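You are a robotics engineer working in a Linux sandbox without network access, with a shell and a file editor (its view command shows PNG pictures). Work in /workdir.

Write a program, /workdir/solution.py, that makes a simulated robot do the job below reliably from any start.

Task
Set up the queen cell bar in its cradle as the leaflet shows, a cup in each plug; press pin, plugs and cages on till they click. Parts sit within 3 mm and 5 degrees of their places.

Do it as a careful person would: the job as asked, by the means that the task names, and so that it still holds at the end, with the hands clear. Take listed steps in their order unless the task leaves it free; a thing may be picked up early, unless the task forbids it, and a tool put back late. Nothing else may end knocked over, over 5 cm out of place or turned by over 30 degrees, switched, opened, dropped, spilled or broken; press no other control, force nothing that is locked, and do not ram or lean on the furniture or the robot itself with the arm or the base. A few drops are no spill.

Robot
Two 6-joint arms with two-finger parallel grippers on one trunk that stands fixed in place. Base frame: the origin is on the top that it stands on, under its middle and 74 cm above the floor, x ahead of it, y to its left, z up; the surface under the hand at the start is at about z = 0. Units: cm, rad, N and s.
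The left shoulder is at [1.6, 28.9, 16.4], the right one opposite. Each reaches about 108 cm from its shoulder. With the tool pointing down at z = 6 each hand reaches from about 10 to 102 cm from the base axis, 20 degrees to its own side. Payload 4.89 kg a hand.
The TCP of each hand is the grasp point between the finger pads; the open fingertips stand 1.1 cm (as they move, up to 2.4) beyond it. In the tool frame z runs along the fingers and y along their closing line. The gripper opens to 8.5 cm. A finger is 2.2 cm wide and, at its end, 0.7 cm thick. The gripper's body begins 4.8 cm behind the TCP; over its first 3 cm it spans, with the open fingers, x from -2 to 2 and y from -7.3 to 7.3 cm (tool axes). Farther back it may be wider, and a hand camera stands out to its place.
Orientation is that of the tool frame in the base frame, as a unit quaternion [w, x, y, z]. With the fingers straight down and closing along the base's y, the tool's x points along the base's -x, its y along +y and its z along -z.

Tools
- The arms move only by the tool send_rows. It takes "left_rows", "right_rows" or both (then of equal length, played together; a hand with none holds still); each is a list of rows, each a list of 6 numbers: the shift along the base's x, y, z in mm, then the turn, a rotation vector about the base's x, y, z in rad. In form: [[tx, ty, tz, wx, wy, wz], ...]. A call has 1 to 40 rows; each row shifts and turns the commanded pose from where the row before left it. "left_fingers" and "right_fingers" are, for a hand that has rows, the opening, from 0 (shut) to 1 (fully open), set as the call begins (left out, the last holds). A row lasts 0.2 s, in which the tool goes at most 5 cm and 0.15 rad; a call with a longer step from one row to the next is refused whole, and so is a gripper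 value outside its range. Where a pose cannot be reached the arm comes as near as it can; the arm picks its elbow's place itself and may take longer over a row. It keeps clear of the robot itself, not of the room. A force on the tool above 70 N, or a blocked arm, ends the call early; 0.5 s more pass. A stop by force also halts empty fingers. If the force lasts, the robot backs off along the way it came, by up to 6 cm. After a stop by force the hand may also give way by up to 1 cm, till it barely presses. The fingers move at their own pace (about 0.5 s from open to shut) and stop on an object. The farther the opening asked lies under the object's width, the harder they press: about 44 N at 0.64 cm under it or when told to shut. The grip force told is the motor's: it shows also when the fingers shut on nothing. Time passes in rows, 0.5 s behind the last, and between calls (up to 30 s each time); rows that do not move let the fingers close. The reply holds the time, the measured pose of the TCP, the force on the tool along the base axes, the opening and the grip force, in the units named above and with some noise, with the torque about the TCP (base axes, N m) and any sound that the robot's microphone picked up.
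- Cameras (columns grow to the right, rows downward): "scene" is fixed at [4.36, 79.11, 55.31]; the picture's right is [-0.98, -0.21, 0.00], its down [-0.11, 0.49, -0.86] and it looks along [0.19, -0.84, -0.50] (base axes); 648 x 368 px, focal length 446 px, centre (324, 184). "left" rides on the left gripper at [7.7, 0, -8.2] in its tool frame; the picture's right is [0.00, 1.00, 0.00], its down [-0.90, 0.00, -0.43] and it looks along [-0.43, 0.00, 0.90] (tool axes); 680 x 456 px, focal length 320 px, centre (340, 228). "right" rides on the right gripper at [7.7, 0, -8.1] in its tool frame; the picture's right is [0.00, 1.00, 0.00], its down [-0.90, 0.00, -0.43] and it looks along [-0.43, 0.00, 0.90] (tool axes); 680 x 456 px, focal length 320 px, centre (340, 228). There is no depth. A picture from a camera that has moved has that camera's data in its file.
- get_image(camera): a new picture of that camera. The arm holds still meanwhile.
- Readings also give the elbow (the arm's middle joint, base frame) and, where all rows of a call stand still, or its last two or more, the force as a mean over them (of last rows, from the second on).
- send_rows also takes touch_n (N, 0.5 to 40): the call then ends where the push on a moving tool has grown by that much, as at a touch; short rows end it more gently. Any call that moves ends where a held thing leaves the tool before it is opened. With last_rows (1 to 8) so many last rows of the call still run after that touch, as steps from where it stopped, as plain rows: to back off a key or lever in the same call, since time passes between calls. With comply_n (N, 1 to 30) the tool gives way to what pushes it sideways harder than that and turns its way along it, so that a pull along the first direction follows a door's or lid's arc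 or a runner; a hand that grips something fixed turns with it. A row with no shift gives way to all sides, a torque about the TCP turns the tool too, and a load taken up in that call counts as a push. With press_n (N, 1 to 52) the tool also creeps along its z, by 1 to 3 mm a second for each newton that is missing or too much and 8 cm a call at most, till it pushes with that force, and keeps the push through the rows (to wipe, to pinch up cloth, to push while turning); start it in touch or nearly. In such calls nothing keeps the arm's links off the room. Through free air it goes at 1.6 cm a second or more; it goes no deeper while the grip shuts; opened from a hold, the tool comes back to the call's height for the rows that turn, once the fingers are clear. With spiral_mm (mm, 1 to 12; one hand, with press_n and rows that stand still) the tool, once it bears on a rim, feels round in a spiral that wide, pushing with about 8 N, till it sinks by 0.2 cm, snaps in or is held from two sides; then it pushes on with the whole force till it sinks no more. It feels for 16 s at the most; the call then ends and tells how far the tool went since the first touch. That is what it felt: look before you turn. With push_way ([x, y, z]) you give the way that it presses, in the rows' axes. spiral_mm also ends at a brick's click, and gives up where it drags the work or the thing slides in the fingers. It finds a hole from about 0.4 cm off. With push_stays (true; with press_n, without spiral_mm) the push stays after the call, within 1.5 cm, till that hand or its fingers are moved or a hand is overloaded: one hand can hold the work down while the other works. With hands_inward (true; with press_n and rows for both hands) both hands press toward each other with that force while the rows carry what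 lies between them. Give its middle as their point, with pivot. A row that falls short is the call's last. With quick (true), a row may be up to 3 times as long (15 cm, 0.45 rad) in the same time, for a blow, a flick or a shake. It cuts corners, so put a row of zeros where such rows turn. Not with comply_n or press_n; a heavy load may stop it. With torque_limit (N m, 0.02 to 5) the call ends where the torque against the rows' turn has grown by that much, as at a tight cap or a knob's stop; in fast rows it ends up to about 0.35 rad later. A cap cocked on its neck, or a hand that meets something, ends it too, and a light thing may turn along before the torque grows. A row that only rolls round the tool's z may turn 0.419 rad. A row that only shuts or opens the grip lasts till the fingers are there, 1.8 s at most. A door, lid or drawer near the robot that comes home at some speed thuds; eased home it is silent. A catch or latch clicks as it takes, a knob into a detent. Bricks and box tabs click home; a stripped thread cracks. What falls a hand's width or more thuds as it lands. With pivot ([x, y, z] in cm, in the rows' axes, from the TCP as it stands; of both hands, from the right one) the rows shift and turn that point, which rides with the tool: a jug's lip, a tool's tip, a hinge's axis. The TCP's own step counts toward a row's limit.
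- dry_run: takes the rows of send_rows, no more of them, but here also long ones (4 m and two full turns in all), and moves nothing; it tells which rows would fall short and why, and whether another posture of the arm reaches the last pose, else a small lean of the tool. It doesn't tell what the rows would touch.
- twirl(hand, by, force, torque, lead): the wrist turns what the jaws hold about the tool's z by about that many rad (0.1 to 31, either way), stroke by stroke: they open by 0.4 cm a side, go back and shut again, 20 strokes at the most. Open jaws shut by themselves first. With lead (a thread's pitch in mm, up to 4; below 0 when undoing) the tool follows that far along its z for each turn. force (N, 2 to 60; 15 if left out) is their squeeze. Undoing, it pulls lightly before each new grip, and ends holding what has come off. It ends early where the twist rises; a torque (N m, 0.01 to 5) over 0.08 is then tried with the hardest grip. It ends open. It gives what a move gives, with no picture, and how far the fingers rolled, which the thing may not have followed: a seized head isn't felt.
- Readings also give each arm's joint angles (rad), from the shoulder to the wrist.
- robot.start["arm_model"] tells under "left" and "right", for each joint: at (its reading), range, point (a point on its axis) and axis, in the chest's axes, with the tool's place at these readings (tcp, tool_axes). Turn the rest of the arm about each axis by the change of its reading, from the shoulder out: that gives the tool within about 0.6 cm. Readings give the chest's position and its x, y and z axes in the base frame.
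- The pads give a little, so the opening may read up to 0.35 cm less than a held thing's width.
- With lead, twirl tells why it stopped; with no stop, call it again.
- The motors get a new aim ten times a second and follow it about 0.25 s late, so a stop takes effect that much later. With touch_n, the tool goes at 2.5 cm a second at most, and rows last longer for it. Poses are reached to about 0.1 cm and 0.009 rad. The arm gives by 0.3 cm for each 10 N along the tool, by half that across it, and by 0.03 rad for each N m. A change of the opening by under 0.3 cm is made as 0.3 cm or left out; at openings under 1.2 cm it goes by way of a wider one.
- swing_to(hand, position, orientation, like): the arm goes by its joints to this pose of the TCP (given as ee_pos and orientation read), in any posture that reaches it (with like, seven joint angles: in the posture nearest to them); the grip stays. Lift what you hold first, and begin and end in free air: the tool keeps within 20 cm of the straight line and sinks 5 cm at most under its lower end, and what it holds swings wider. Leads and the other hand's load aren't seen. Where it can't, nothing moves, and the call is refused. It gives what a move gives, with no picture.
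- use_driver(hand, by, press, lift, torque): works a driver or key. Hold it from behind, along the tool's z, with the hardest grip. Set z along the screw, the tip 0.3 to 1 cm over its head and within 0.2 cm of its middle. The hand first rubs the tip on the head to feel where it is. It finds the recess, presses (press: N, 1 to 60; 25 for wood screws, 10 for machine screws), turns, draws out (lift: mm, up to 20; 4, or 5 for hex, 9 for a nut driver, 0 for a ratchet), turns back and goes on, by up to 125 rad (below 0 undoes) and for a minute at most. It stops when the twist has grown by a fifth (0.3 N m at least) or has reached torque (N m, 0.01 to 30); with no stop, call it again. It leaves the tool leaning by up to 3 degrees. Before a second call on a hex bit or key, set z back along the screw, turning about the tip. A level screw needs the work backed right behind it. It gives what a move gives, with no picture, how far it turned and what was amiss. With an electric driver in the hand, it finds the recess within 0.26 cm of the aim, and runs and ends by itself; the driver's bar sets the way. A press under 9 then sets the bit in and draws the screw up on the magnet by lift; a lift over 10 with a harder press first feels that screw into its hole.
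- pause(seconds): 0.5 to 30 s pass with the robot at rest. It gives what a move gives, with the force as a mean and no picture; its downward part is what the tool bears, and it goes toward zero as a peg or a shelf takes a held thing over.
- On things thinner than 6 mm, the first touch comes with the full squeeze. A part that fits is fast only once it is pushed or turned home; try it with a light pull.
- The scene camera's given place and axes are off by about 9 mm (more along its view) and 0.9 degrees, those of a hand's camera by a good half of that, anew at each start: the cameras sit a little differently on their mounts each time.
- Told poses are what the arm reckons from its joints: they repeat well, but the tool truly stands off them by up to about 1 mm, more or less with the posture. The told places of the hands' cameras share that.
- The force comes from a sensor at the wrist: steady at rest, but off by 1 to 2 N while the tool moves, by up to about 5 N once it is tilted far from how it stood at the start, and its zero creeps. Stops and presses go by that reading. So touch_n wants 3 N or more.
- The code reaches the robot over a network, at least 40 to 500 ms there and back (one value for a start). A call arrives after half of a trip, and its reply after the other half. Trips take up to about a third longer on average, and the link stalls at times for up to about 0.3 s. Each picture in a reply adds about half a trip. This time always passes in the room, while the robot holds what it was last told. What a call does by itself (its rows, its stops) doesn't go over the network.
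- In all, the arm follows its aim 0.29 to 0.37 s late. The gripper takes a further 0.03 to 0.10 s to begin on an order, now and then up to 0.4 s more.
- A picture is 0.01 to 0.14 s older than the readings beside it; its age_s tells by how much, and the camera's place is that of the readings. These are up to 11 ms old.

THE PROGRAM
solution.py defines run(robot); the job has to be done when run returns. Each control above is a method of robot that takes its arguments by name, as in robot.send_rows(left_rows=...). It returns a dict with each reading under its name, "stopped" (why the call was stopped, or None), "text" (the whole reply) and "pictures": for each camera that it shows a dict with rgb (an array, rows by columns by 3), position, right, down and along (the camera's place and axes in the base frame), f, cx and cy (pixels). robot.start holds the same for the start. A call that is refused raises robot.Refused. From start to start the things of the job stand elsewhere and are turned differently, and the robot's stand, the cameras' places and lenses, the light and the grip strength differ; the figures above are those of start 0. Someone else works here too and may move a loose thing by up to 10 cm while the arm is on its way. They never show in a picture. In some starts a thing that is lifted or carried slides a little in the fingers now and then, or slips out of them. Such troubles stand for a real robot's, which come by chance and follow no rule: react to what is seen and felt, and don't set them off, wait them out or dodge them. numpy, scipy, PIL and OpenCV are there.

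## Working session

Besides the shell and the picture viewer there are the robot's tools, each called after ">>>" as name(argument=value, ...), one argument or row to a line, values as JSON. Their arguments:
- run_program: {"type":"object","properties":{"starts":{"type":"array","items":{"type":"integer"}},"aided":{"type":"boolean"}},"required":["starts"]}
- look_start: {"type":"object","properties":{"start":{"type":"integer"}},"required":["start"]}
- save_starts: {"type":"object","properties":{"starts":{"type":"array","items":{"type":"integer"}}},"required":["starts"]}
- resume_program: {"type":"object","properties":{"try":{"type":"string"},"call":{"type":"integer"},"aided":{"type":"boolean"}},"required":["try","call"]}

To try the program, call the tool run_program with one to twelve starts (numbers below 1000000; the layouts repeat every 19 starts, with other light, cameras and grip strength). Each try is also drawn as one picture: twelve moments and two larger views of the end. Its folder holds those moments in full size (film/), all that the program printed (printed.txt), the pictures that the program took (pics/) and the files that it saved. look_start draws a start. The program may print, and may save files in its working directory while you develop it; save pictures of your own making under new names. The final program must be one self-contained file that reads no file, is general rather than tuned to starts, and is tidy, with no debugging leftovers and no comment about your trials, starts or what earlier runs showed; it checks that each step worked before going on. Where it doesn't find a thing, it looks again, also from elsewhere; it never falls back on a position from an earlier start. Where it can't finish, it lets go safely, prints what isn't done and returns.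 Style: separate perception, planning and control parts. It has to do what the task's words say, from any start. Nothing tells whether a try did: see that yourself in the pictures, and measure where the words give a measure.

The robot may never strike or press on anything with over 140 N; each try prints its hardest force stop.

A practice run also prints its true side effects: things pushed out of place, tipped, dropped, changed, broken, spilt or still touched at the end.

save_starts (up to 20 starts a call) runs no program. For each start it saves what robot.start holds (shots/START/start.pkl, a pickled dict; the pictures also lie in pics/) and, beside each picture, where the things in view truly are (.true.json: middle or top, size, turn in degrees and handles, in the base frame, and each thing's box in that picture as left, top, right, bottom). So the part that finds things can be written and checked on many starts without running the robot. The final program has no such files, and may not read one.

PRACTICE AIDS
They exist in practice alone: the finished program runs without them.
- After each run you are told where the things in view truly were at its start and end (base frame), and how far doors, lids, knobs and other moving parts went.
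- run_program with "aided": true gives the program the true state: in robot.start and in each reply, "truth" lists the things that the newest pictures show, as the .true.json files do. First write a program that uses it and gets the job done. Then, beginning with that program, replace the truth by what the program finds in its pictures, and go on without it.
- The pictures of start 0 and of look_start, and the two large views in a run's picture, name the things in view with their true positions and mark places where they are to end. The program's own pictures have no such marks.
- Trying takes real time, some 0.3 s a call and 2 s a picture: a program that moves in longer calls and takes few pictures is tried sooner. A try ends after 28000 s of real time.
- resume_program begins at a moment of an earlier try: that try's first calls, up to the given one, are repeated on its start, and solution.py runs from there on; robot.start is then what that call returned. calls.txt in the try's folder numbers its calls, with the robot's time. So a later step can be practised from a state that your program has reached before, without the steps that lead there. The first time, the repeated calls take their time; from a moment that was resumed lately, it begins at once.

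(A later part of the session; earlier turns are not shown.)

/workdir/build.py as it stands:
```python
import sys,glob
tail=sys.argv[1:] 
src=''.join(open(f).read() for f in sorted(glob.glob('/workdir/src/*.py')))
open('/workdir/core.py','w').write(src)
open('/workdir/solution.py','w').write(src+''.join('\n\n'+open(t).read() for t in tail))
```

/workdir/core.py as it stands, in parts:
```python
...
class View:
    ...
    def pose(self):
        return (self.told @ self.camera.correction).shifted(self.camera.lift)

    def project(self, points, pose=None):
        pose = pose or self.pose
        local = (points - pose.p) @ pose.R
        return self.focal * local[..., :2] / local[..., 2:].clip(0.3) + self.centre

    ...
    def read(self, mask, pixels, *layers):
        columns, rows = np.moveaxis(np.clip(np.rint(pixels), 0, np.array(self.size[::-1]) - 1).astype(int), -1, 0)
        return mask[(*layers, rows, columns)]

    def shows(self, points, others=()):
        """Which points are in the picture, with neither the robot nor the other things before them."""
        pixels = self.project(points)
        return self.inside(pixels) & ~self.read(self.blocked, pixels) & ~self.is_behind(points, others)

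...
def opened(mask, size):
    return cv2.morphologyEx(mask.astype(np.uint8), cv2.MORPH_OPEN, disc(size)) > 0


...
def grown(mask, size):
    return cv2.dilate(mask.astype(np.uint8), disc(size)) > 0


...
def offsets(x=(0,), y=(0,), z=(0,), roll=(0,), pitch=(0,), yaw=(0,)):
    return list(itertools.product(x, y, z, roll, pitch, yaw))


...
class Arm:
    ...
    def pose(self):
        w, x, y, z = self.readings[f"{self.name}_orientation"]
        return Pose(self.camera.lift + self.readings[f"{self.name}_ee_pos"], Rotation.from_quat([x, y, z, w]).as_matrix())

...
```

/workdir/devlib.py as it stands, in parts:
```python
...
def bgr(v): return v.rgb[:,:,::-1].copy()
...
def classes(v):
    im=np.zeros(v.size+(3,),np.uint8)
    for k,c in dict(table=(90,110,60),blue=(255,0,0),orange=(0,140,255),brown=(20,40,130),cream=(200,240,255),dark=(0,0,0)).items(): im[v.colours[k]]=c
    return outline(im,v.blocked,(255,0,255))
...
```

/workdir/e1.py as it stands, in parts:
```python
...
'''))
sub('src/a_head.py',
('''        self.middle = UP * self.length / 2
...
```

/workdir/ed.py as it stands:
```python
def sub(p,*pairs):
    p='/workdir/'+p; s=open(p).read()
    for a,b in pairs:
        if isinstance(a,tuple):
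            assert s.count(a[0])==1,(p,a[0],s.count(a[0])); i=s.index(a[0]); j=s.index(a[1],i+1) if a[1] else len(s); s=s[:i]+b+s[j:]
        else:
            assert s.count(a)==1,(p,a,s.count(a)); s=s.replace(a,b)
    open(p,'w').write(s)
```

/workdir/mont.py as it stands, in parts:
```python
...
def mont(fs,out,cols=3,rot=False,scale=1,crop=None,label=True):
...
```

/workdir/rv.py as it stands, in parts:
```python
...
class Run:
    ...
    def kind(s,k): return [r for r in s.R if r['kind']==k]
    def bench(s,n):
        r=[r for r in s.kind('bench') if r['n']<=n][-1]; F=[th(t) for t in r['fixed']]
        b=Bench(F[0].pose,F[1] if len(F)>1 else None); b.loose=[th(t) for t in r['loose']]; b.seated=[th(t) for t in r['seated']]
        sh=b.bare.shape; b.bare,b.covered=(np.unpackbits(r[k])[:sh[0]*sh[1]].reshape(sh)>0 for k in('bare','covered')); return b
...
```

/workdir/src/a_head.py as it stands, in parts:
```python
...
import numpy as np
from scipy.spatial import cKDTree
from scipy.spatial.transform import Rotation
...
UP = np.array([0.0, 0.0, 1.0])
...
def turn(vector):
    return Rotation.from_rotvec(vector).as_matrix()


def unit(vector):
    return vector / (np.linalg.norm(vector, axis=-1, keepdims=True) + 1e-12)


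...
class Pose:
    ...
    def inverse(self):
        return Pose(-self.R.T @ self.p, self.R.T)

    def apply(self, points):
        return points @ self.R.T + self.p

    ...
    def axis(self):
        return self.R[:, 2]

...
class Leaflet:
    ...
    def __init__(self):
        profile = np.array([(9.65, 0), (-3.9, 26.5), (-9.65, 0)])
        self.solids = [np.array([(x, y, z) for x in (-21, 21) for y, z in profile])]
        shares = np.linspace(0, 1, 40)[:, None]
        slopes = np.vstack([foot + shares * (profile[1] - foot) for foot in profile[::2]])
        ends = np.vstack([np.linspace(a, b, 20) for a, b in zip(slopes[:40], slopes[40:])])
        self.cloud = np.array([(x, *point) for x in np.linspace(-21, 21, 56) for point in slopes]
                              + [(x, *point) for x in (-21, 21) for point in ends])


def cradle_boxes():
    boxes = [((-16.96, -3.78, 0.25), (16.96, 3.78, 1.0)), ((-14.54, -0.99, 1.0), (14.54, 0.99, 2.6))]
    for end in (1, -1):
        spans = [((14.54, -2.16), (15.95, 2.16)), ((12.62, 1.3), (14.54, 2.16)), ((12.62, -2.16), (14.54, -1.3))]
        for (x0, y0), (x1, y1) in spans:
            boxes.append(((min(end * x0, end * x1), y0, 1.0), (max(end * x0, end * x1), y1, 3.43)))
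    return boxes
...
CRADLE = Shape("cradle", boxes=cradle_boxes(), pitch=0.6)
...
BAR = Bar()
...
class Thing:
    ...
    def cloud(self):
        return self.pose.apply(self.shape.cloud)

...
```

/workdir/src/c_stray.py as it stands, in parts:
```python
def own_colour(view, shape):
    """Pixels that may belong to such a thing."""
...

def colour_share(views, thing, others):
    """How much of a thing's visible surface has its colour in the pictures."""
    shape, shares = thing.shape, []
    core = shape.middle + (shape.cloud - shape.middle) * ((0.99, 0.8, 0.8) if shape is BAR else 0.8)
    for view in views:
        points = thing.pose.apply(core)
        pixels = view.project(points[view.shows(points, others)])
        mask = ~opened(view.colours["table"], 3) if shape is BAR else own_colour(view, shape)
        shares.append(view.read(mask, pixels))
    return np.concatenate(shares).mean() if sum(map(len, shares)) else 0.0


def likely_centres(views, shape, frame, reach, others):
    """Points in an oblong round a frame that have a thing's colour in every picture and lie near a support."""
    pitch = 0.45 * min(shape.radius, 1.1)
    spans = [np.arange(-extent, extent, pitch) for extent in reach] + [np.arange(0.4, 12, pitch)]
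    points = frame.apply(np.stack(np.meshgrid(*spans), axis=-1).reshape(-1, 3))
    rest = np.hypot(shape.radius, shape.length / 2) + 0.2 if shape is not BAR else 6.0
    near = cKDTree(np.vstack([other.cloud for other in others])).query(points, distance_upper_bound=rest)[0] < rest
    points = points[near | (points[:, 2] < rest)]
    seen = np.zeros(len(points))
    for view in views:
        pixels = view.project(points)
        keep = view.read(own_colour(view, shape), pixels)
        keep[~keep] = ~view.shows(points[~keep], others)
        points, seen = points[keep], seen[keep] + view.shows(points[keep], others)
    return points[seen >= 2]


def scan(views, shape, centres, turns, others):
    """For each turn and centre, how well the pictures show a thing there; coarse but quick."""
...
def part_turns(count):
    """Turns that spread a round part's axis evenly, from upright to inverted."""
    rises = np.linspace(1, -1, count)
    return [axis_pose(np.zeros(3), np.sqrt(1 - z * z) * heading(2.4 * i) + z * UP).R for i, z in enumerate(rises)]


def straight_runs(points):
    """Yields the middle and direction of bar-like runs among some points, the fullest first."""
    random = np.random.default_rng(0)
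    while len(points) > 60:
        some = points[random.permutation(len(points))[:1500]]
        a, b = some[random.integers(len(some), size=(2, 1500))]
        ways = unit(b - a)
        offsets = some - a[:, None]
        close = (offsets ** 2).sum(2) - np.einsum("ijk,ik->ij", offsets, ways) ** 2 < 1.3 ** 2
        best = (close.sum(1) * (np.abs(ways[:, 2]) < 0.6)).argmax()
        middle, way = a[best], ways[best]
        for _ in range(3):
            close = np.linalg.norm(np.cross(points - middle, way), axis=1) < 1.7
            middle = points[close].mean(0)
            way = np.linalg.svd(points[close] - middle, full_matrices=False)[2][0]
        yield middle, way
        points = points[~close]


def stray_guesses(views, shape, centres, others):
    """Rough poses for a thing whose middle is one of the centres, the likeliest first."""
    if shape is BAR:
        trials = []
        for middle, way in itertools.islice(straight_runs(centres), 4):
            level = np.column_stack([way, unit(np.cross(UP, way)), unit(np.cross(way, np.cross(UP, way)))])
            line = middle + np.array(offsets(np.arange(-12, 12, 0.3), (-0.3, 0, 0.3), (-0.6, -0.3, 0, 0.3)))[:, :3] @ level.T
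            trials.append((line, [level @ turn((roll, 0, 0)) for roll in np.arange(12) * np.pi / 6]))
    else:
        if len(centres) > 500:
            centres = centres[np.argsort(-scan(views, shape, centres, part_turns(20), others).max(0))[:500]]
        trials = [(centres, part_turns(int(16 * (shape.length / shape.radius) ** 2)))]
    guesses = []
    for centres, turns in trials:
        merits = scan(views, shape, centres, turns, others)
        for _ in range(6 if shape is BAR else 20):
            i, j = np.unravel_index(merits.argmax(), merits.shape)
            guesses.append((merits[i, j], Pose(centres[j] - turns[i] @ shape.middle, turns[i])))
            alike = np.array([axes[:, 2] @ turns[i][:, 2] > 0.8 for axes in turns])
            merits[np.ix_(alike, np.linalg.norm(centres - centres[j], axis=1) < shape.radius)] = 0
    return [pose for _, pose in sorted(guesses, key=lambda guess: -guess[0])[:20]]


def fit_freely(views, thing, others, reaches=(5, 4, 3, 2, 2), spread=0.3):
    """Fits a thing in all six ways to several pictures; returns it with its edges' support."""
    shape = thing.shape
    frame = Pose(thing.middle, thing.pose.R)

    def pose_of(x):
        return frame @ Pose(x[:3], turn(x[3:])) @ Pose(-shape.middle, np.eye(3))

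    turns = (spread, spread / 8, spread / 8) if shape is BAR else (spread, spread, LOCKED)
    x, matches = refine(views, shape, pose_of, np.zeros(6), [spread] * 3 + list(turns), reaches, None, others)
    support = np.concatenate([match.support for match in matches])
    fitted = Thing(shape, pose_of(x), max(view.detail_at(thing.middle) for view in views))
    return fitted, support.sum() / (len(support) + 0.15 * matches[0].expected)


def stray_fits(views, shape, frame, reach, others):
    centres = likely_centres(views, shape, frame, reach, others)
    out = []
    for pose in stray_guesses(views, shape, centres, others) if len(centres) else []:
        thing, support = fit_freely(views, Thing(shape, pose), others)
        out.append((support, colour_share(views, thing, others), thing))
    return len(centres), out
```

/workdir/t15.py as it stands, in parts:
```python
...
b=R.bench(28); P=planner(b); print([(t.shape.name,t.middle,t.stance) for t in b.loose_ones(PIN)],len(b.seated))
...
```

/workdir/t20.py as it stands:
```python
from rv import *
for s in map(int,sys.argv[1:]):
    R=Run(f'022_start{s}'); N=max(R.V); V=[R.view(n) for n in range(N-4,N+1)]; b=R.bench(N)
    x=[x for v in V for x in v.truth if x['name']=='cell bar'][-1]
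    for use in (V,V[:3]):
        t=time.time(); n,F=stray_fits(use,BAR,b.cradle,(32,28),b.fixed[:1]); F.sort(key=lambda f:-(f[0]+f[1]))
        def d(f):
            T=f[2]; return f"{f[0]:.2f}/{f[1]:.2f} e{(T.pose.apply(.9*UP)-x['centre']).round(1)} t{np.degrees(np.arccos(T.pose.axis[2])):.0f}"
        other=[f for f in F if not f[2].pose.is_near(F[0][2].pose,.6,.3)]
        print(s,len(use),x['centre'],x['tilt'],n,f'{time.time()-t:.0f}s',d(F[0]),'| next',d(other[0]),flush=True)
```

```bash
cd /workdir && python - <<'E'
from ed import sub
sub('src/a_head.py',("from scipy.spatial import cKDTree","from scipy.spatial import ConvexHull, cKDTree"),
("""                              + [(x, *point) for x in (-21, 21) for point in ends])
""","""                              + [(x, *point) for x in (-21, 21) for point in ends])
        self.faces = ConvexHull(self.solids[0]).equations

    def hides(self, points, eye):
        \"\"\"Which points lie behind the leaflet or are lost against its print.\"\"\"
        slopes = (points - eye) @ self.faces[:, :3].T + 1e-9
        cuts = (1.2 - self.faces[:, 3] - self.faces[:, :3] @ eye) / slopes
        return np.where(slopes < 0, cuts, 0).max(1) < np.where(slopes > 0, cuts, np.inf).min(1)
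"""))
sub('src/c_stray.py',(("def colour_share(","def likely_centres"),'''def colour_share(views, thing, others):
    """How much of a thing's visible surface has its colour; the bar's rings and plank must each have theirs."""
    shape, matches, on_rings = thing.shape, [], []
    for view in views:
        eye = thing.pose.inverse().apply(view.pose.p)
        local = shape.cloud[~shape.hides(shape.cloud, eye)]
        local = local[view.shows(thing.pose.apply(local), others)]
        pixels = view.project(thing.pose.apply(local))
        ring = (shape is BAR) & (local[:, 2] > 1.05)
        wood = view.colours["cream"] | view.colours["orange"] if shape is BAR else own_colour(view, shape)
        matches.append(np.where(ring, view.read(grown(view.colours["brown"], 3), pixels), view.read(grown(wood, 3), pixels)))
        on_rings.append(ring)
    matches, on_rings = np.concatenate(matches), np.concatenate(on_rings)
    return 1 - sum(np.sum(~matches[some]) / (some.sum() + 20) for some in (on_rings, ~on_rings)) if len(matches) else 0.0


'''),("itertools.islice(straight_runs(centres), 4)","itertools.islice(straight_runs(centres), 6)"))
E
python build.py rec.py; sed -i 's/b.fixed\[:1\]/b.fixed/' t20.py
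python t20.py 0 1 3 4 5 6 > /tmp/a & python t20.py 7 9 10 11 13 14 > /tmp/b; wait; cat /tmp/a /tmp/b
```

```text
0 5 [31.8, -8.1, 0.9] 0 2399 8s 0.36/0.44 e[-0.1  0.3  0.9] t5 | next 0.64/0.04 e[-0.  -0.  -0.5] t179
0 3 [31.8, -8.1, 0.9] 0 1970 4s 0.69/0.57 e[ 0.  0. -0.] t1 | next 0.65/0.08 e[ 0.   0.  -0.7] t176
1 5 [33.5, -19.1, 2.7] 7 2666 7s 0.66/0.61 e[0. 0. 0.] t7 | next 0.42/0.45 e[ 0.8 -3.5 -0.4] t172
1 3 [33.5, -19.1, 2.7] 7 3315 5s 0.67/0.61 e[0. 0. 0.] t7 | next 0.59/0.29 e[ 0.9 -4.2 -0.1] t173
3 5 [38.8, -8.3, 1.0] 179 2683 7s 0.79/0.19 e[ 0.   0.  -0.1] t178 | next 0.69/0.13 e[-0.5  6.4 -0. ] t179
3 3 [38.8, -8.3, 1.0] 179 2482 5s 0.74/0.24 e[ 0.1  0.  -0.1] t176 | next 0.71/0.06 e[-0.3  3.9 -0.1] t177
4 5 [30.1, -9.9, 0.9] 0 1256 7s 0.64/0.35 e[ 0.1 -0.  -0.1] t1 | next 0.50/0.44 e[11.  29.9 -2.9] t41
4 3 [30.1, -9.9, 0.9] 0 1071 5s 0.31/-0.16 e[1.  6.8 1.6] t157 | next 0.32/-0.25 e[1.  5.  2.1] t157
5 5 [30.0, -2.3, 3.4] 6 1896 8s 0.17/0.05 e[ 0.5 -2.5 -1. ] t58 | next 0.17/0.00 e[ 4.2 19.9  0.7] t63
5 3 [30.0, -2.3, 3.4] 6 1788 5s 0.23/0.36 e[ 1.1 -0.9 -1.5] t86 | next 0.32/0.23 e[-0.4 -6.5 -1.4] t14
6 5 [32.3, 0.3, 1.3] 90 2510 7s 0.20/-0.00 e[ 7.9 25.6 -0.1] t175 | next 0.18/-0.14 e[ 6.9 23.4  2. ] t115
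6 3 [32.3, 0.3, 1.3] 90 2019 6s 0.75/0.64 e[ 0.1  0.  -0. ] t90 | next 0.62/0.72 e[ 0.9  0.  -0. ] t90
7 5 [37.5, -10.0, 3.5] 0 2220 8s 0.73/0.69 e[-0.  -0.  -0.1] t1 | next 0.80/0.55 e[-0.   0.  -0.8] t179
7 3 [37.5, -10.0, 3.5] 0 2418 5s 0.82/0.68 e[-0.   0.  -0.8] t180 | next 0.82/0.66 e[-0. -0. -0.] t0
9 5 [29.7, -1.2, 0.9] 0 2510 7s 0.83/0.57 e[ 0.  0. -0.] t0 | next 0.78/-0.01 e[ 0.   0.  -0.8] t179
9 3 [29.7, -1.2, 0.9] 0 1962 5s 0.83/0.59 e[ 0.   0.  -0.1] t1 | next 0.81/0.07 e[ 0.1  0.  -0.8] t179
10 5 [26.6, -9.4, 2.0] 25 2038 8s 0.66/0.68 e[ 0.1  0.  -0. ] t25 | next 0.40/0.47 e[10.8 36.2 -5.6] t49
10 3 [26.6, -9.4, 2.0] 25 1807 5s 0.59/0.63 e[0. 0. 0.] t25 | next 0.39/0.41 e[-0.4  0.2  1.7] t172
11 5 [47.0, 2.8, 1.3] 90 2800 7s 0.89/0.67 e[-0.  -0.1 -0.1] t90 | next 0.76/0.30 e[ 0.1 -1.4 -0.1] t90
11 3 [47.0, 2.8, 1.3] 90 2287 5s 0.88/0.69 e[-0.1 -0.1 -0.1] t90 | next 0.75/0.32 e[-0.2  1.3 -0. ] t90
13 5 [28.2, -15.3, 1.4] 5 2044 7s 0.66/0.48 e[ 0.  0. -0.] t4 | next 0.49/0.25 e[2.  5.7 0.2] t3
13 3 [28.2, -15.3, 1.4] 5 2088 5s 0.62/0.43 e[ 0.  0. -0.] t4 | next 0.52/0.04 e[ 1.7  4.6 -0.5] t177
14 5 [32.6, -5.0, 3.7] 11 2026 6s 0.27/0.53 e[ 0.1  0.4 -0.7] t176 | next 0.29/0.39 e[-0.   0.   0.2] t3
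14 3 [32.6, -5.0, 3.7] 11 1910 5s 0.62/0.46 e[-0.  0. -0.] t11 | next 0.57/0.46 e[-0.2 -1.2 -0.7] t174
```

```bash
cd /workdir && cat > t19.py <<'E'
from rv import *
ims=[]
for run,ks in (('022_start5',(4,3,2)),('022_start4',(4,3,2))):
    R=Run(run); N=max(R.V); V=[R.view(N-k) for k in ks]
    ims+=[bgr(v) for v in V]+[classes(v) for v in V]
mont(ims,'v/m.jpg',3,scale=.7)
E
python t19.py
```

```text
(no output)
```

View /workdir/v/m.jpg

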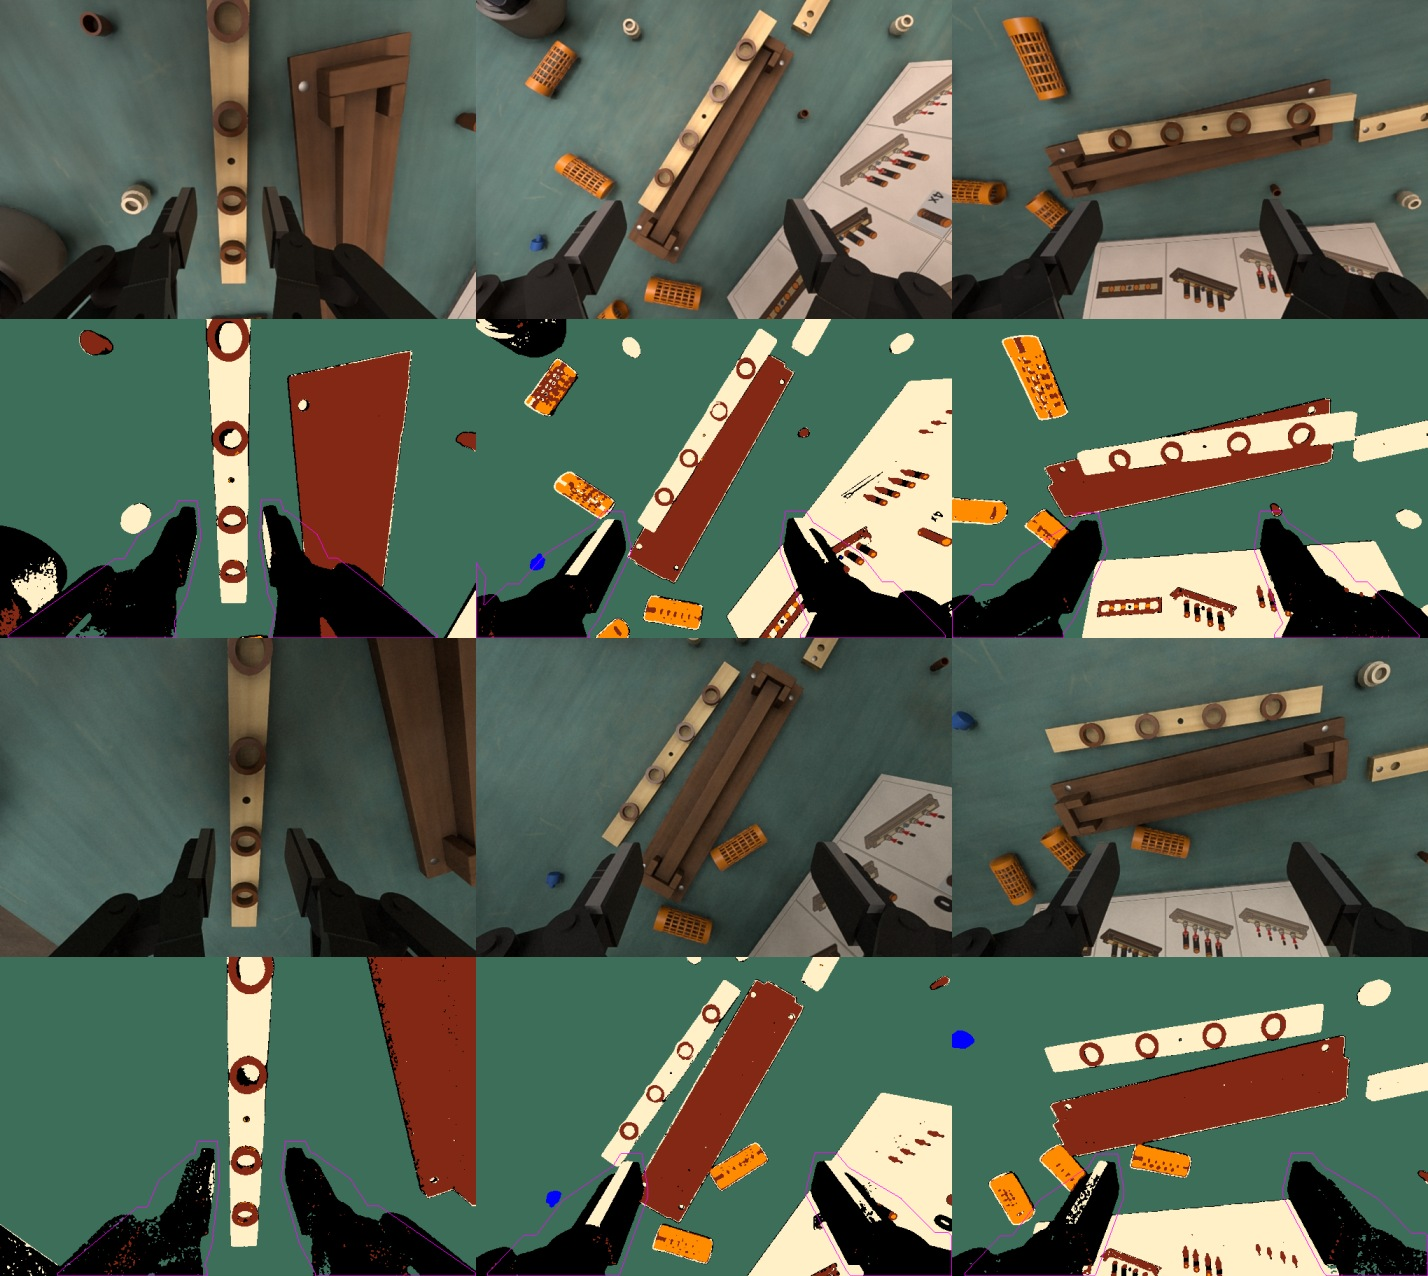

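```bash
cd /workdir && python - <<'E'
from ed import sub
sub('src/c_stray.py',("""        local = local[view.shows(thing.pose.apply(local), others)]
""","""        local = local[view.shows(thing.pose.apply(local), others)]
        if shape is BAR:
            local = local[np.hypot(np.abs(local[:, :1] - BAR.RINGS).min(1), local[:, 1]) > 0.85]
"""))
E
python build.py rec.py
cat > t20.py <<'E'
from rv import *
for s in map(int,sys.argv[1:]):
    R=Run(f'022_start{s}'); N=max(R.V); n0=R.kind('locate_resting')[-1]['n']; V=[R.view(n) for n in range(n0+1,N+1)]; b=R.bench(N)
    x=[x for v in V for x in v.truth if x['name']=='cell bar'][-1]
    for use in (V,V[:3],V[:2]):
        t=time.time(); n,F=stray_fits(use,BAR,b.cradle,(32,28),b.fixed); F.sort(key=lambda f:-(f[0]+f[1]))
        def d(f):
            T=f[2]; return f"{f[0]:.2f}/{f[1]:.2f} e{(T.pose.apply(.9*UP)-x['centre']).round(1)} t{np.degrees(np.arccos(T.pose.axis[2])):.0f}"
        other=[f for f in F if np.linalg.norm(f[2].middle-F[0][2].middle)>.6 or f[2].pose.axis@F[0][2].pose.axis<.95]
        print(s,len(use),x['centre'],x['tilt'],n,f'{time.time()-t:.0f}s',d(F[0]),'| next',d(other[0]),flush=True)
E
python t20.py 0 1 3 4 5 6 > /tmp/a & python t20.py 7 9 10 11 13 14 > /tmp/b; wait; cat /tmp/a /tmp/b
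```

```text
0 5 [31.8, -8.1, 0.9] 0 2399 7s 0.36/0.47 e[-0.1  0.3  0.9] t5 | next 0.64/0.04 e[-0.  -0.  -0.5] t179
0 3 [31.8, -8.1, 0.9] 0 1970 4s 0.69/0.68 e[ 0.  0. -0.] t1 | next 0.65/0.08 e[ 0.   0.  -0.7] t176
0 2 [31.8, -8.1, 0.9] 0 2089 3s 0.68/0.67 e[-0.  0. -0.] t0 | next 0.66/0.12 e[-0.1  0.  -0.7] t173
1 5 [33.5, -19.1, 2.7] 7 2666 7s 0.66/0.73 e[0. 0. 0.] t7 | next 0.42/0.43 e[ 0.8 -3.5 -0.4] t172
1 3 [33.5, -19.1, 2.7] 7 3315 5s 0.67/0.73 e[0. 0. 0.] t7 | next 0.65/0.25 e[ 0.1 -0.2 -0.6] t173
1 2 [33.5, -19.1, 2.7] 7 2647 4s 0.67/0.74 e[0. 0. 0.] t7 | next 0.65/0.28 e[-0.  -0.1 -0.7] t171
3 4 [38.8, -8.3, 1.0] 179 3457 7s 0.84/0.27 e[ 0.   0.  -0.1] t178 | next 0.77/0.12 e[-0.2  2.7 -0.1] t177
3 3 [38.8, -8.3, 1.0] 179 3422 6s 0.82/0.31 e[ 0.   0.2 -0.1] t177 | next 0.78/0.17 e[ 0.1 -0.9 -0.2] t177
3 2 [38.8, -8.3, 1.0] 179 2803 4s 0.85/0.42 e[ 0.1  0.  -0.1] t176 | next 0.78/0.16 e[ 0.2 -1.7 -0.1] t176
4 4 [30.1, -9.9, 0.9] 0 2055 6s 0.75/0.73 e[ 0.1 -0.  -0.1] t1 | next 0.47/0.48 e[11.1 30.  -3.6] t43
4 3 [30.1, -9.9, 0.9] 0 2188 5s 0.75/0.71 e[ 0.1 -0.1 -0.1] t0 | next 0.47/0.51 e[11.1 30.1 -3.7] t43
4 2 [30.1, -9.9, 0.9] 0 2216 3s 0.77/0.75 e[ 0.1 -0.  -0. ] t0 | next 0.36/0.55 e[ 0.5 -0.6  1.5] t163
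5 4 [30.0, -2.3, 3.4] 6 2690 7s 0.77/0.76 e[ 0.1  0.  -0.1] t6 | next 0.72/0.32 e[ 0.2  2.4 -0.5] t174
5 3 [30.0, -2.3, 3.4] 6 3018 5s 0.78/0.74 e[ 0.  0. -0.] t6 | next 0.78/0.42 e[ 0.   0.1 -0.8] t174
5 2 [30.0, -2.3, 3.4] 6 2844 4s 0.77/0.74 e[ 0.1  0.  -0. ] t6 | next 0.77/0.44 e[ 0.   0.1 -0.8] t174
6 5 [32.3, 0.3, 1.3] 90 2510 7s 0.20/-0.01 e[ 7.9 25.6 -0.1] t175 | next 0.18/-0.12 e[ 6.9 23.4  2. ] t115
6 3 [32.3, 0.3, 1.3] 90 2019 5s 0.62/0.74 e[ 0.9  0.  -0. ] t90 | next 0.75/0.56 e[ 0.1  0.  -0. ] t90
6 2 [32.3, 0.3, 1.3] 90 2051 3s 0.61/0.69 e[ 0.9  0.  -0. ] t90 | next 0.74/0.56 e[ 0.1  0.1 -0. ] t90
7 4 [37.5, -10.0, 3.5] 0 2298 6s 0.45/0.32 e[-0.3 -0.1 -1. ] t85 | next 0.32/0.44 e[-0.1 -0.   0.1] t25
7 3 [37.5, -10.0, 3.5] 0 2580 5s 0.49/0.73 e[-0.1  0.  -0. ] t5 | next 0.25/0.45 e[ 0.1 -0.5  0.3] t91
7 2 [37.5, -10.0, 3.5] 0 2405 4s 0.83/0.85 e[-0. -0. -0.] t0 | next 0.84/0.69 e[-0.  -0.  -0.8] t179
9 5 [29.7, -1.2, 0.9] 0 2510 6s 0.83/0.71 e[ 0.  0. -0.] t0 | next 0.78/-0.01 e[ 0.   0.  -0.8] t179
9 3 [29.7, -1.2, 0.9] 0 1962 4s 0.83/0.75 e[ 0.   0.  -0.1] t1 | next 0.81/0.07 e[ 0.1  0.  -0.8] t179
9 2 [29.7, -1.2, 0.9] 0 1732 3s 0.81/0.75 e[ 0.   0.  -0.1] t0 | next 0.75/0.11 e[ 0.   0.  -0.9] t180
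10 4 [26.6, -9.4, 2.0] 25 2507 6s 0.71/0.87 e[ 0.1  0.  -0. ] t25 | next 0.48/0.34 e[ 9.8 35.5 -4.6] t43
10 3 [26.6, -9.4, 2.0] 25 2619 5s 0.69/0.87 e[0.1 0.  0. ] t25 | next 0.54/0.73 e[-0.2 -0.  -1.3] t177
10 2 [26.6, -9.4, 2.0] 25 2404 4s 0.60/0.84 e[-0.2  0.1 -1.3] t177 | next 0.58/0.50 e[-0.  -1.  -1.3] t177
11 5 [47.0, 2.8, 1.3] 90 2800 7s 0.89/0.67 e[-0.  -0.1 -0.1] t90 | next 0.76/0.30 e[ 0.1 -1.4 -0.1] t90
11 3 [47.0, 2.8, 1.3] 90 2287 5s 0.88/0.69 e[-0.1 -0.1 -0.1] t90 | next 0.75/0.32 e[-0.2  1.3 -0. ] t90
11 2 [47.0, 2.8, 1.3] 90 2293 3s 0.86/0.69 e[-0.1 -0.1 -0. ] t90 | next 0.73/0.41 e[-0.2  1.1 -0. ] t90
13 4 [28.2, -15.3, 1.4] 5 2284 8s 0.69/0.66 e[ 0.  0. -0.] t4 | next 0.69/0.06 e[ 0.1  0.  -0.7] t178
13 3 [28.2, -15.3, 1.4] 5 2476 5s 0.69/0.64 e[ 0.  0. -0.] t4 | next 0.67/0.07 e[ 0.1  0.1 -0.7] t178
13 2 [28.2, -15.3, 1.4] 5 2335 3s 0.66/0.66 e[ 0.  0. -0.] t3 | next 0.64/0.16 e[ 0.1  0.  -0.7] t178
14 4 [32.6, -5.0, 3.7] 11 2419 7s 0.71/0.75 e[-0.  0.  0.] t11 | next 0.66/0.53 e[-0.2  0.  -0.7] t170
14 3 [32.6, -5.0, 3.7] 11 2603 4s 0.70/0.76 e[-0.   0.1  0. ] t11 | next 0.66/0.50 e[-0.2  0.  -0.7] t170
14 2 [32.6, -5.0, 3.7] 11 2368 4s 0.69/0.74 e[-0.  0.  0.] t11 | next 0.67/0.51 e[-0.2  0.  -0.7] t172
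```

```bash
cd /workdir && cat > t19.py <<'E'
from rv import *
ims=[]
for run in ('022_start6','022_start3'):
    R=Run(run); N=max(R.V); V=[R.view(N-k) for k in (3,2,1,0)]
    ims+=[bgr(v) for v in V]+[classes(v) for v in V]
mont(ims,'v/m.jpg',4,scale=.65)
E
python t19.py
```

```text
(no output)
```

View /workdir/v/m.jpg

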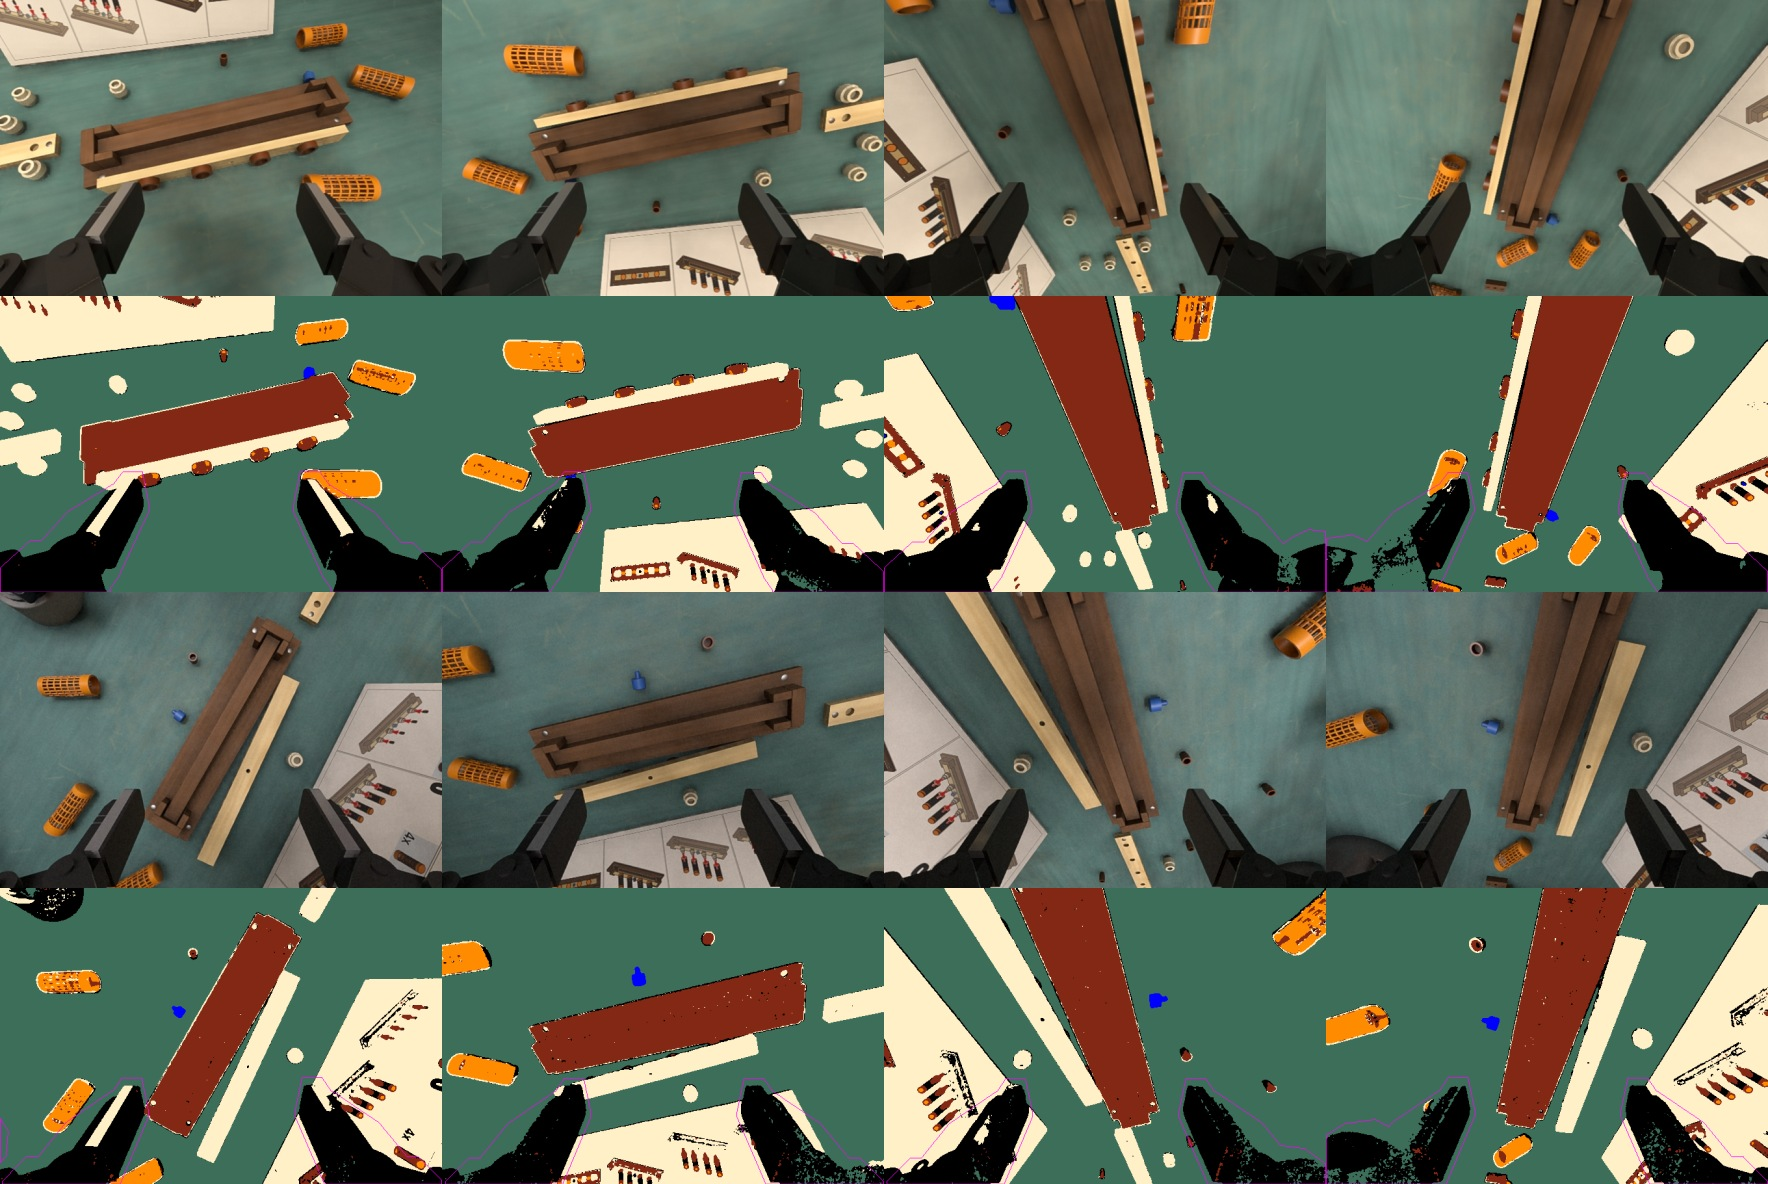

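```bash
cd /workdir && python - <<'E'
from ed import sub
sub('src/c_stray.py',(("def colour_share(","def likely_centres"),'''def colour_misfit(views, thing, others):
    """The share of a thing's visible surface that has a wrong colour, summed over its kinds of surface.

    For the bar these are the plank, the rings, and the space past either end, where no plank may be.
    """
    shape, misses = thing.shape, {}
    for view in views:
        local = shape.cloud[~shape.hides(shape.cloud, thing.pose.inverse().apply(view.pose.p))]
        kinds = [(local, grown(own_colour(view, shape), 3), 20)]
        if shape is BAR:
            wood = view.colours["cream"]
            local = local[np.hypot(np.abs(local[:, :1] - BAR.RINGS).min(1), local[:, 1]) > 0.85]
            past = np.array(offsets((15.3, 15.6), (-0.6, 0, 0.6), (0.5,)))[:, :3]
            kinds = [(local[local[:, 2] < 1.05], grown(wood | view.colours["orange"], 3), 20),
                     (local[local[:, 2] > 1.05], grown(~wood & ~view.colours["table"], 3), 60 * len(views)),
                     (past, ~opened(wood, 5), 12 * len(views)), (past * (-1, 1, 1), ~opened(wood, 5), 12 * len(views))]
        for kind, (points, colour, padding) in enumerate(kinds):
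            points = thing.pose.apply(points)
            wrong = ~view.read(colour, view.project(points[view.shows(points, others)]))
            misses.setdefault(kind, [np.zeros(padding)]).append(wrong)
    return sum(np.concatenate(rows).mean() for rows in misses.values())


'''),(("def straight_runs(","def fit_freely"),'''def straight_runs(points):
    """Yields the middle and direction of runs among some points that are shaped like the bar, the fullest first."""
    def members(points, middles, ways, width):
        along = ((points - middles) * ways).sum(-1)
        return (np.abs(along) < 15) & (((points - middles) ** 2).sum(-1) - along ** 2 < width ** 2)

    random = np.random.default_rng(0)
    while len(points) > 60:
        some = points[random.permutation(len(points))[:1500]]
        a, b = some[random.integers(len(some), size=(2, 2000, 1))]
        middles, ways = (a + b) / 2, unit(b - a)
        best = (members(some, middles, ways, 1.1).sum(1) * (np.abs(np.linalg.norm(ways[:, 0, :2], axis=1)) > 0.8)).argmax()
        middle, way = middles[best, 0], ways[best, 0]
        for _ in range(3):
            run = points[members(points, middle, way, 1.5)]
            middle, way = run.mean(0), np.linalg.svd(run - run.mean(0), full_matrices=False)[2][0]
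        yield middle, way
        points = points[~members(points, middle, way, 2.0)]


def best_guesses(views, shape, centres, turns, others, count):
    """The poses that a scan favours, no two of them alike."""
    merits = scan(views, shape, centres, turns, others)
    for _ in range(count):
        i, j = np.unravel_index(merits.argmax(), merits.shape)
        yield Thing(shape, Pose(centres[j] - turns[i] @ shape.middle, turns[i]))
        alike = np.array([axes[:, 2] @ turns[i][:, 2] > 0.8 for axes in turns])
        merits[np.ix_(alike, np.linalg.norm(centres - centres[j], axis=1) < shape.radius)] = 0


def bar_guesses(views, middle, way, others):
    """Poses of a bar that lies along a line, shifted and rolled in any way."""
    across = unit(np.cross(UP, way))
    level = np.column_stack([way, across, np.cross(way, across)])
    line = np.array(offsets(np.arange(-9, 9, 0.3), (-0.3, 0, 0.3), (-0.6, -0.3, 0, 0.3)))[:, :3]
    turns = [level @ turn((roll, 0, 0)) for roll in np.arange(12) * np.pi / 6]
    return best_guesses(views, BAR, middle + line @ level.T, turns, others, 6)


'''),(("def stray_fits(",None),'''def sinks_in(thing, others):
    """How far a thing's pose lies inside the table or the cradle."""
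    depth = -thing.cloud[:, 2].min()
    local = others[0].pose.inverse().apply(thing.cloud)
    return max(depth, *(np.minimum(local - lo, hi - local).min(1).max() for lo, hi in np.array(CRADLE.boxes)))


def stray_fits(views, shape, frame, reach, others):
    def fitted(guesses):
        fits = [fit_freely(views, guess, others) for guess in guesses]
        return [(support - 0.5 * colour_misfit(views, thing, others) - 0.5 * max(0, sinks_in(thing, others) - 0.15), support, thing)
                for thing, support in fits]

    centres, out = likely_centres(views, shape, frame, reach, others), []
    if shape is BAR:
        for middle, way in itertools.islice(straight_runs(centres), 6):
            out += (fits := fitted(bar_guesses(views, middle, way, others)))
            _, support, bar = max(fits, key=lambda fit: fit[1])
            if support > 0.3:
                out += fitted(bar_guesses(views, bar.middle, bar.pose.R[:, 0], others))
    elif len(centres):
        if len(centres) > 500:
            centres = centres[np.argsort(-scan(views, shape, centres, part_turns(20), others).max(0))[:500]]
        out = fitted(best_guesses(views, shape, centres, part_turns(int(16 * (shape.length / shape.radius) ** 2)), others, 20))
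    return len(centres), out
'''))
E
python build.py rec.py; sed -i 's/-(f\[0\]+f\[1\])/-f[0]/' t20.py
python t20.py 0 1 3 4 5 6 > /tmp/a & python t20.py 7 9 10 11 13 14 > /tmp/b; wait; cat /tmp/a /tmp/b
```

```text
0 5 [31.8, -8.1, 0.9] 0 2399 9s 0.57/0.71 e[-0.  0. -0.] t0 | next 0.24/0.70 e[-0.   0.  -0.7] t179
0 3 [31.8, -8.1, 0.9] 0 1970 5s 0.56/0.69 e[ 0.  0. -0.] t1 | next 0.19/0.41 e[-0.2 -0.3  0.9] t174
0 2 [31.8, -8.1, 0.9] 0 2089 5s 0.55/0.68 e[-0.  0. -0.] t0 | next 0.27/0.47 e[-0.1  0.4  1.1] t106
1 5 [33.5, -19.1, 2.7] 7 2666 10s 0.54/0.66 e[0. 0. 0.] t7 | next 0.45/0.67 e[ 0.1 -0.1 -0.7] t173
1 3 [33.5, -19.1, 2.7] 7 3315 7s 0.56/0.67 e[0. 0. 0.] t7 | next 0.49/0.65 e[ 0.  -0.1 -0.7] t173
1 2 [33.5, -19.1, 2.7] 7 2647 6s 0.56/0.67 e[0. 0. 0.] t7 | next 0.50/0.65 e[-0.  -0.1 -0.7] t171
3 4 [38.8, -8.3, 1.0] 179 3457 10s 0.78/0.85 e[ 0.   0.  -0.1] t178 | next 0.59/0.79 e[-0.1  1.5 -0.1] t177
3 3 [38.8, -8.3, 1.0] 179 3422 7s 0.81/0.84 e[ 0.   0.  -0.1] t177 | next 0.59/0.79 e[-0.1  1.6 -0.1] t177
3 2 [38.8, -8.3, 1.0] 179 2803 6s 0.81/0.85 e[ 0.1  0.  -0.1] t176 | next 0.58/0.80 e[-0.1  1.6 -0.1] t176
4 4 [30.1, -9.9, 0.9] 0 2055 9s 0.63/0.75 e[ 0.1 -0.  -0.1] t1 | next 0.22/0.69 e[ 0.  -0.  -0.8] t176
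4 3 [30.1, -9.9, 0.9] 0 2188 7s 0.63/0.75 e[ 0.1 -0.1 -0.1] t0 | next 0.33/0.47 e[ 0.2 -0.2  0.6] t168
4 2 [30.1, -9.9, 0.9] 0 2216 4s 0.66/0.77 e[ 0.1 -0.  -0. ] t0 | next 0.26/0.72 e[ 0.1 -0.1 -0.8] t180
5 4 [30.0, -2.3, 3.4] 6 2690 11s 0.64/0.77 e[ 0.1  0.  -0.1] t6 | next 0.51/0.78 e[ 0.   0.1 -0.8] t174
5 3 [30.0, -2.3, 3.4] 6 3018 9s 0.66/0.78 e[ 0.  0. -0.] t6 | next 0.58/0.78 e[ 0.   0.1 -0.8] t174
5 2 [30.0, -2.3, 3.4] 6 2844 6s 0.66/0.77 e[ 0.1  0.  -0. ] t6 | next 0.57/0.77 e[ 0.   0.1 -0.8] t174
6 5 [32.3, 0.3, 1.3] 90 2510 9s 0.59/0.75 e[ 0.1  0.  -0. ] t89 | next 0.39/0.63 e[ 0.9  0.  -0. ] t91
6 3 [32.3, 0.3, 1.3] 90 2019 7s 0.61/0.75 e[ 0.1  0.  -0. ] t90 | next 0.39/0.63 e[ 0.9  0.  -0. ] t90
6 2 [32.3, 0.3, 1.3] 90 2051 6s 0.57/0.74 e[ 0.1  0.1 -0. ] t90 | next 0.40/0.61 e[ 0.9  0.  -0. ] t90
7 4 [37.5, -10.0, 3.5] 0 2298 8s 0.77/0.82 e[-0. -0. -0.] t0 | next 0.40/0.82 e[-0.  -0.  -0.8] t179
7 3 [37.5, -10.0, 3.5] 0 2580 8s 0.76/0.81 e[-0. -0. -0.] t0 | next 0.40/0.81 e[-0.  -0.  -0.8] t180
7 2 [37.5, -10.0, 3.5] 0 2405 6s 0.77/0.83 e[-0. -0. -0.] t0 | next 0.45/0.84 e[-0.  -0.  -0.8] t179
9 5 [29.7, -1.2, 0.9] 0 2510 11s 0.72/0.83 e[ 0.  0. -0.] t0 | next 0.31/0.78 e[ 0.   0.  -0.8] t179
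9 3 [29.7, -1.2, 0.9] 0 1962 7s 0.73/0.83 e[ 0.   0.  -0.1] t1 | next 0.30/0.81 e[ 0.1  0.  -0.8] t179
9 2 [29.7, -1.2, 0.9] 0 1732 5s 0.71/0.81 e[ 0.   0.  -0.1] t0 | next 0.26/0.75 e[ 0.   0.  -0.9] t180
10 4 [26.6, -9.4, 2.0] 25 2507 10s 0.66/0.71 e[ 0.1  0.  -0. ] t25 | next 0.31/0.67 e[-0.3 -0.1 -0.7] t158
10 3 [26.6, -9.4, 2.0] 25 2619 7s 0.64/0.69 e[0.1 0.  0. ] t25 | next 0.33/0.45 e[-0.2 -0.3 -0.2] t174
10 2 [26.6, -9.4, 2.0] 25 2404 6s 0.62/0.68 e[0. 0. 0.] t25 | next 0.40/0.51 e[-0.2 -0.5  0.9] t177
11 5 [47.0, 2.8, 1.3] 90 2800 10s 0.80/0.89 e[-0.1 -0.1 -0.1] t90 | next 0.39/0.76 e[ 0.1 -1.4 -0.1] t90
11 3 [47.0, 2.8, 1.3] 90 2287 7s 0.82/0.88 e[-0.1 -0.1 -0.1] t90 | next 0.36/0.75 e[ 0.1 -1.4 -0. ] t90
11 2 [47.0, 2.8, 1.3] 90 2293 6s 0.78/0.87 e[-0.1 -0.1 -0. ] t90 | next 0.34/0.73 e[-0.2  1.3 -0. ] t90
13 4 [28.2, -15.3, 1.4] 5 2284 9s 0.56/0.69 e[ 0.  0. -0.] t4 | next 0.38/0.69 e[ 0.1  0.  -0.7] t178
13 3 [28.2, -15.3, 1.4] 5 2476 6s 0.54/0.69 e[ 0.  0. -0.] t4 | next 0.35/0.67 e[ 0.1  0.  -0.7] t178
13 2 [28.2, -15.3, 1.4] 5 2335 4s 0.52/0.66 e[0. 0. 0.] t4 | next 0.32/0.64 e[ 0.1  0.  -0.7] t178
14 4 [32.6, -5.0, 3.7] 11 2419 10s 0.60/0.71 e[-0.  0.  0.] t11 | next 0.20/0.41 e[-0.4 -0.4  1.8] t174
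14 3 [32.6, -5.0, 3.7] 11 2603 9s 0.60/0.70 e[-0.   0.1  0. ] t11 | next 0.37/0.86 e[ 2.5  2.6 -3.8] t175
14 2 [32.6, -5.0, 3.7] 11 2368 5s 0.58/0.69 e[-0.  0.  0.] t11 | next 0.20/0.56 e[ 0.1  0.2 -1.1] t179
```

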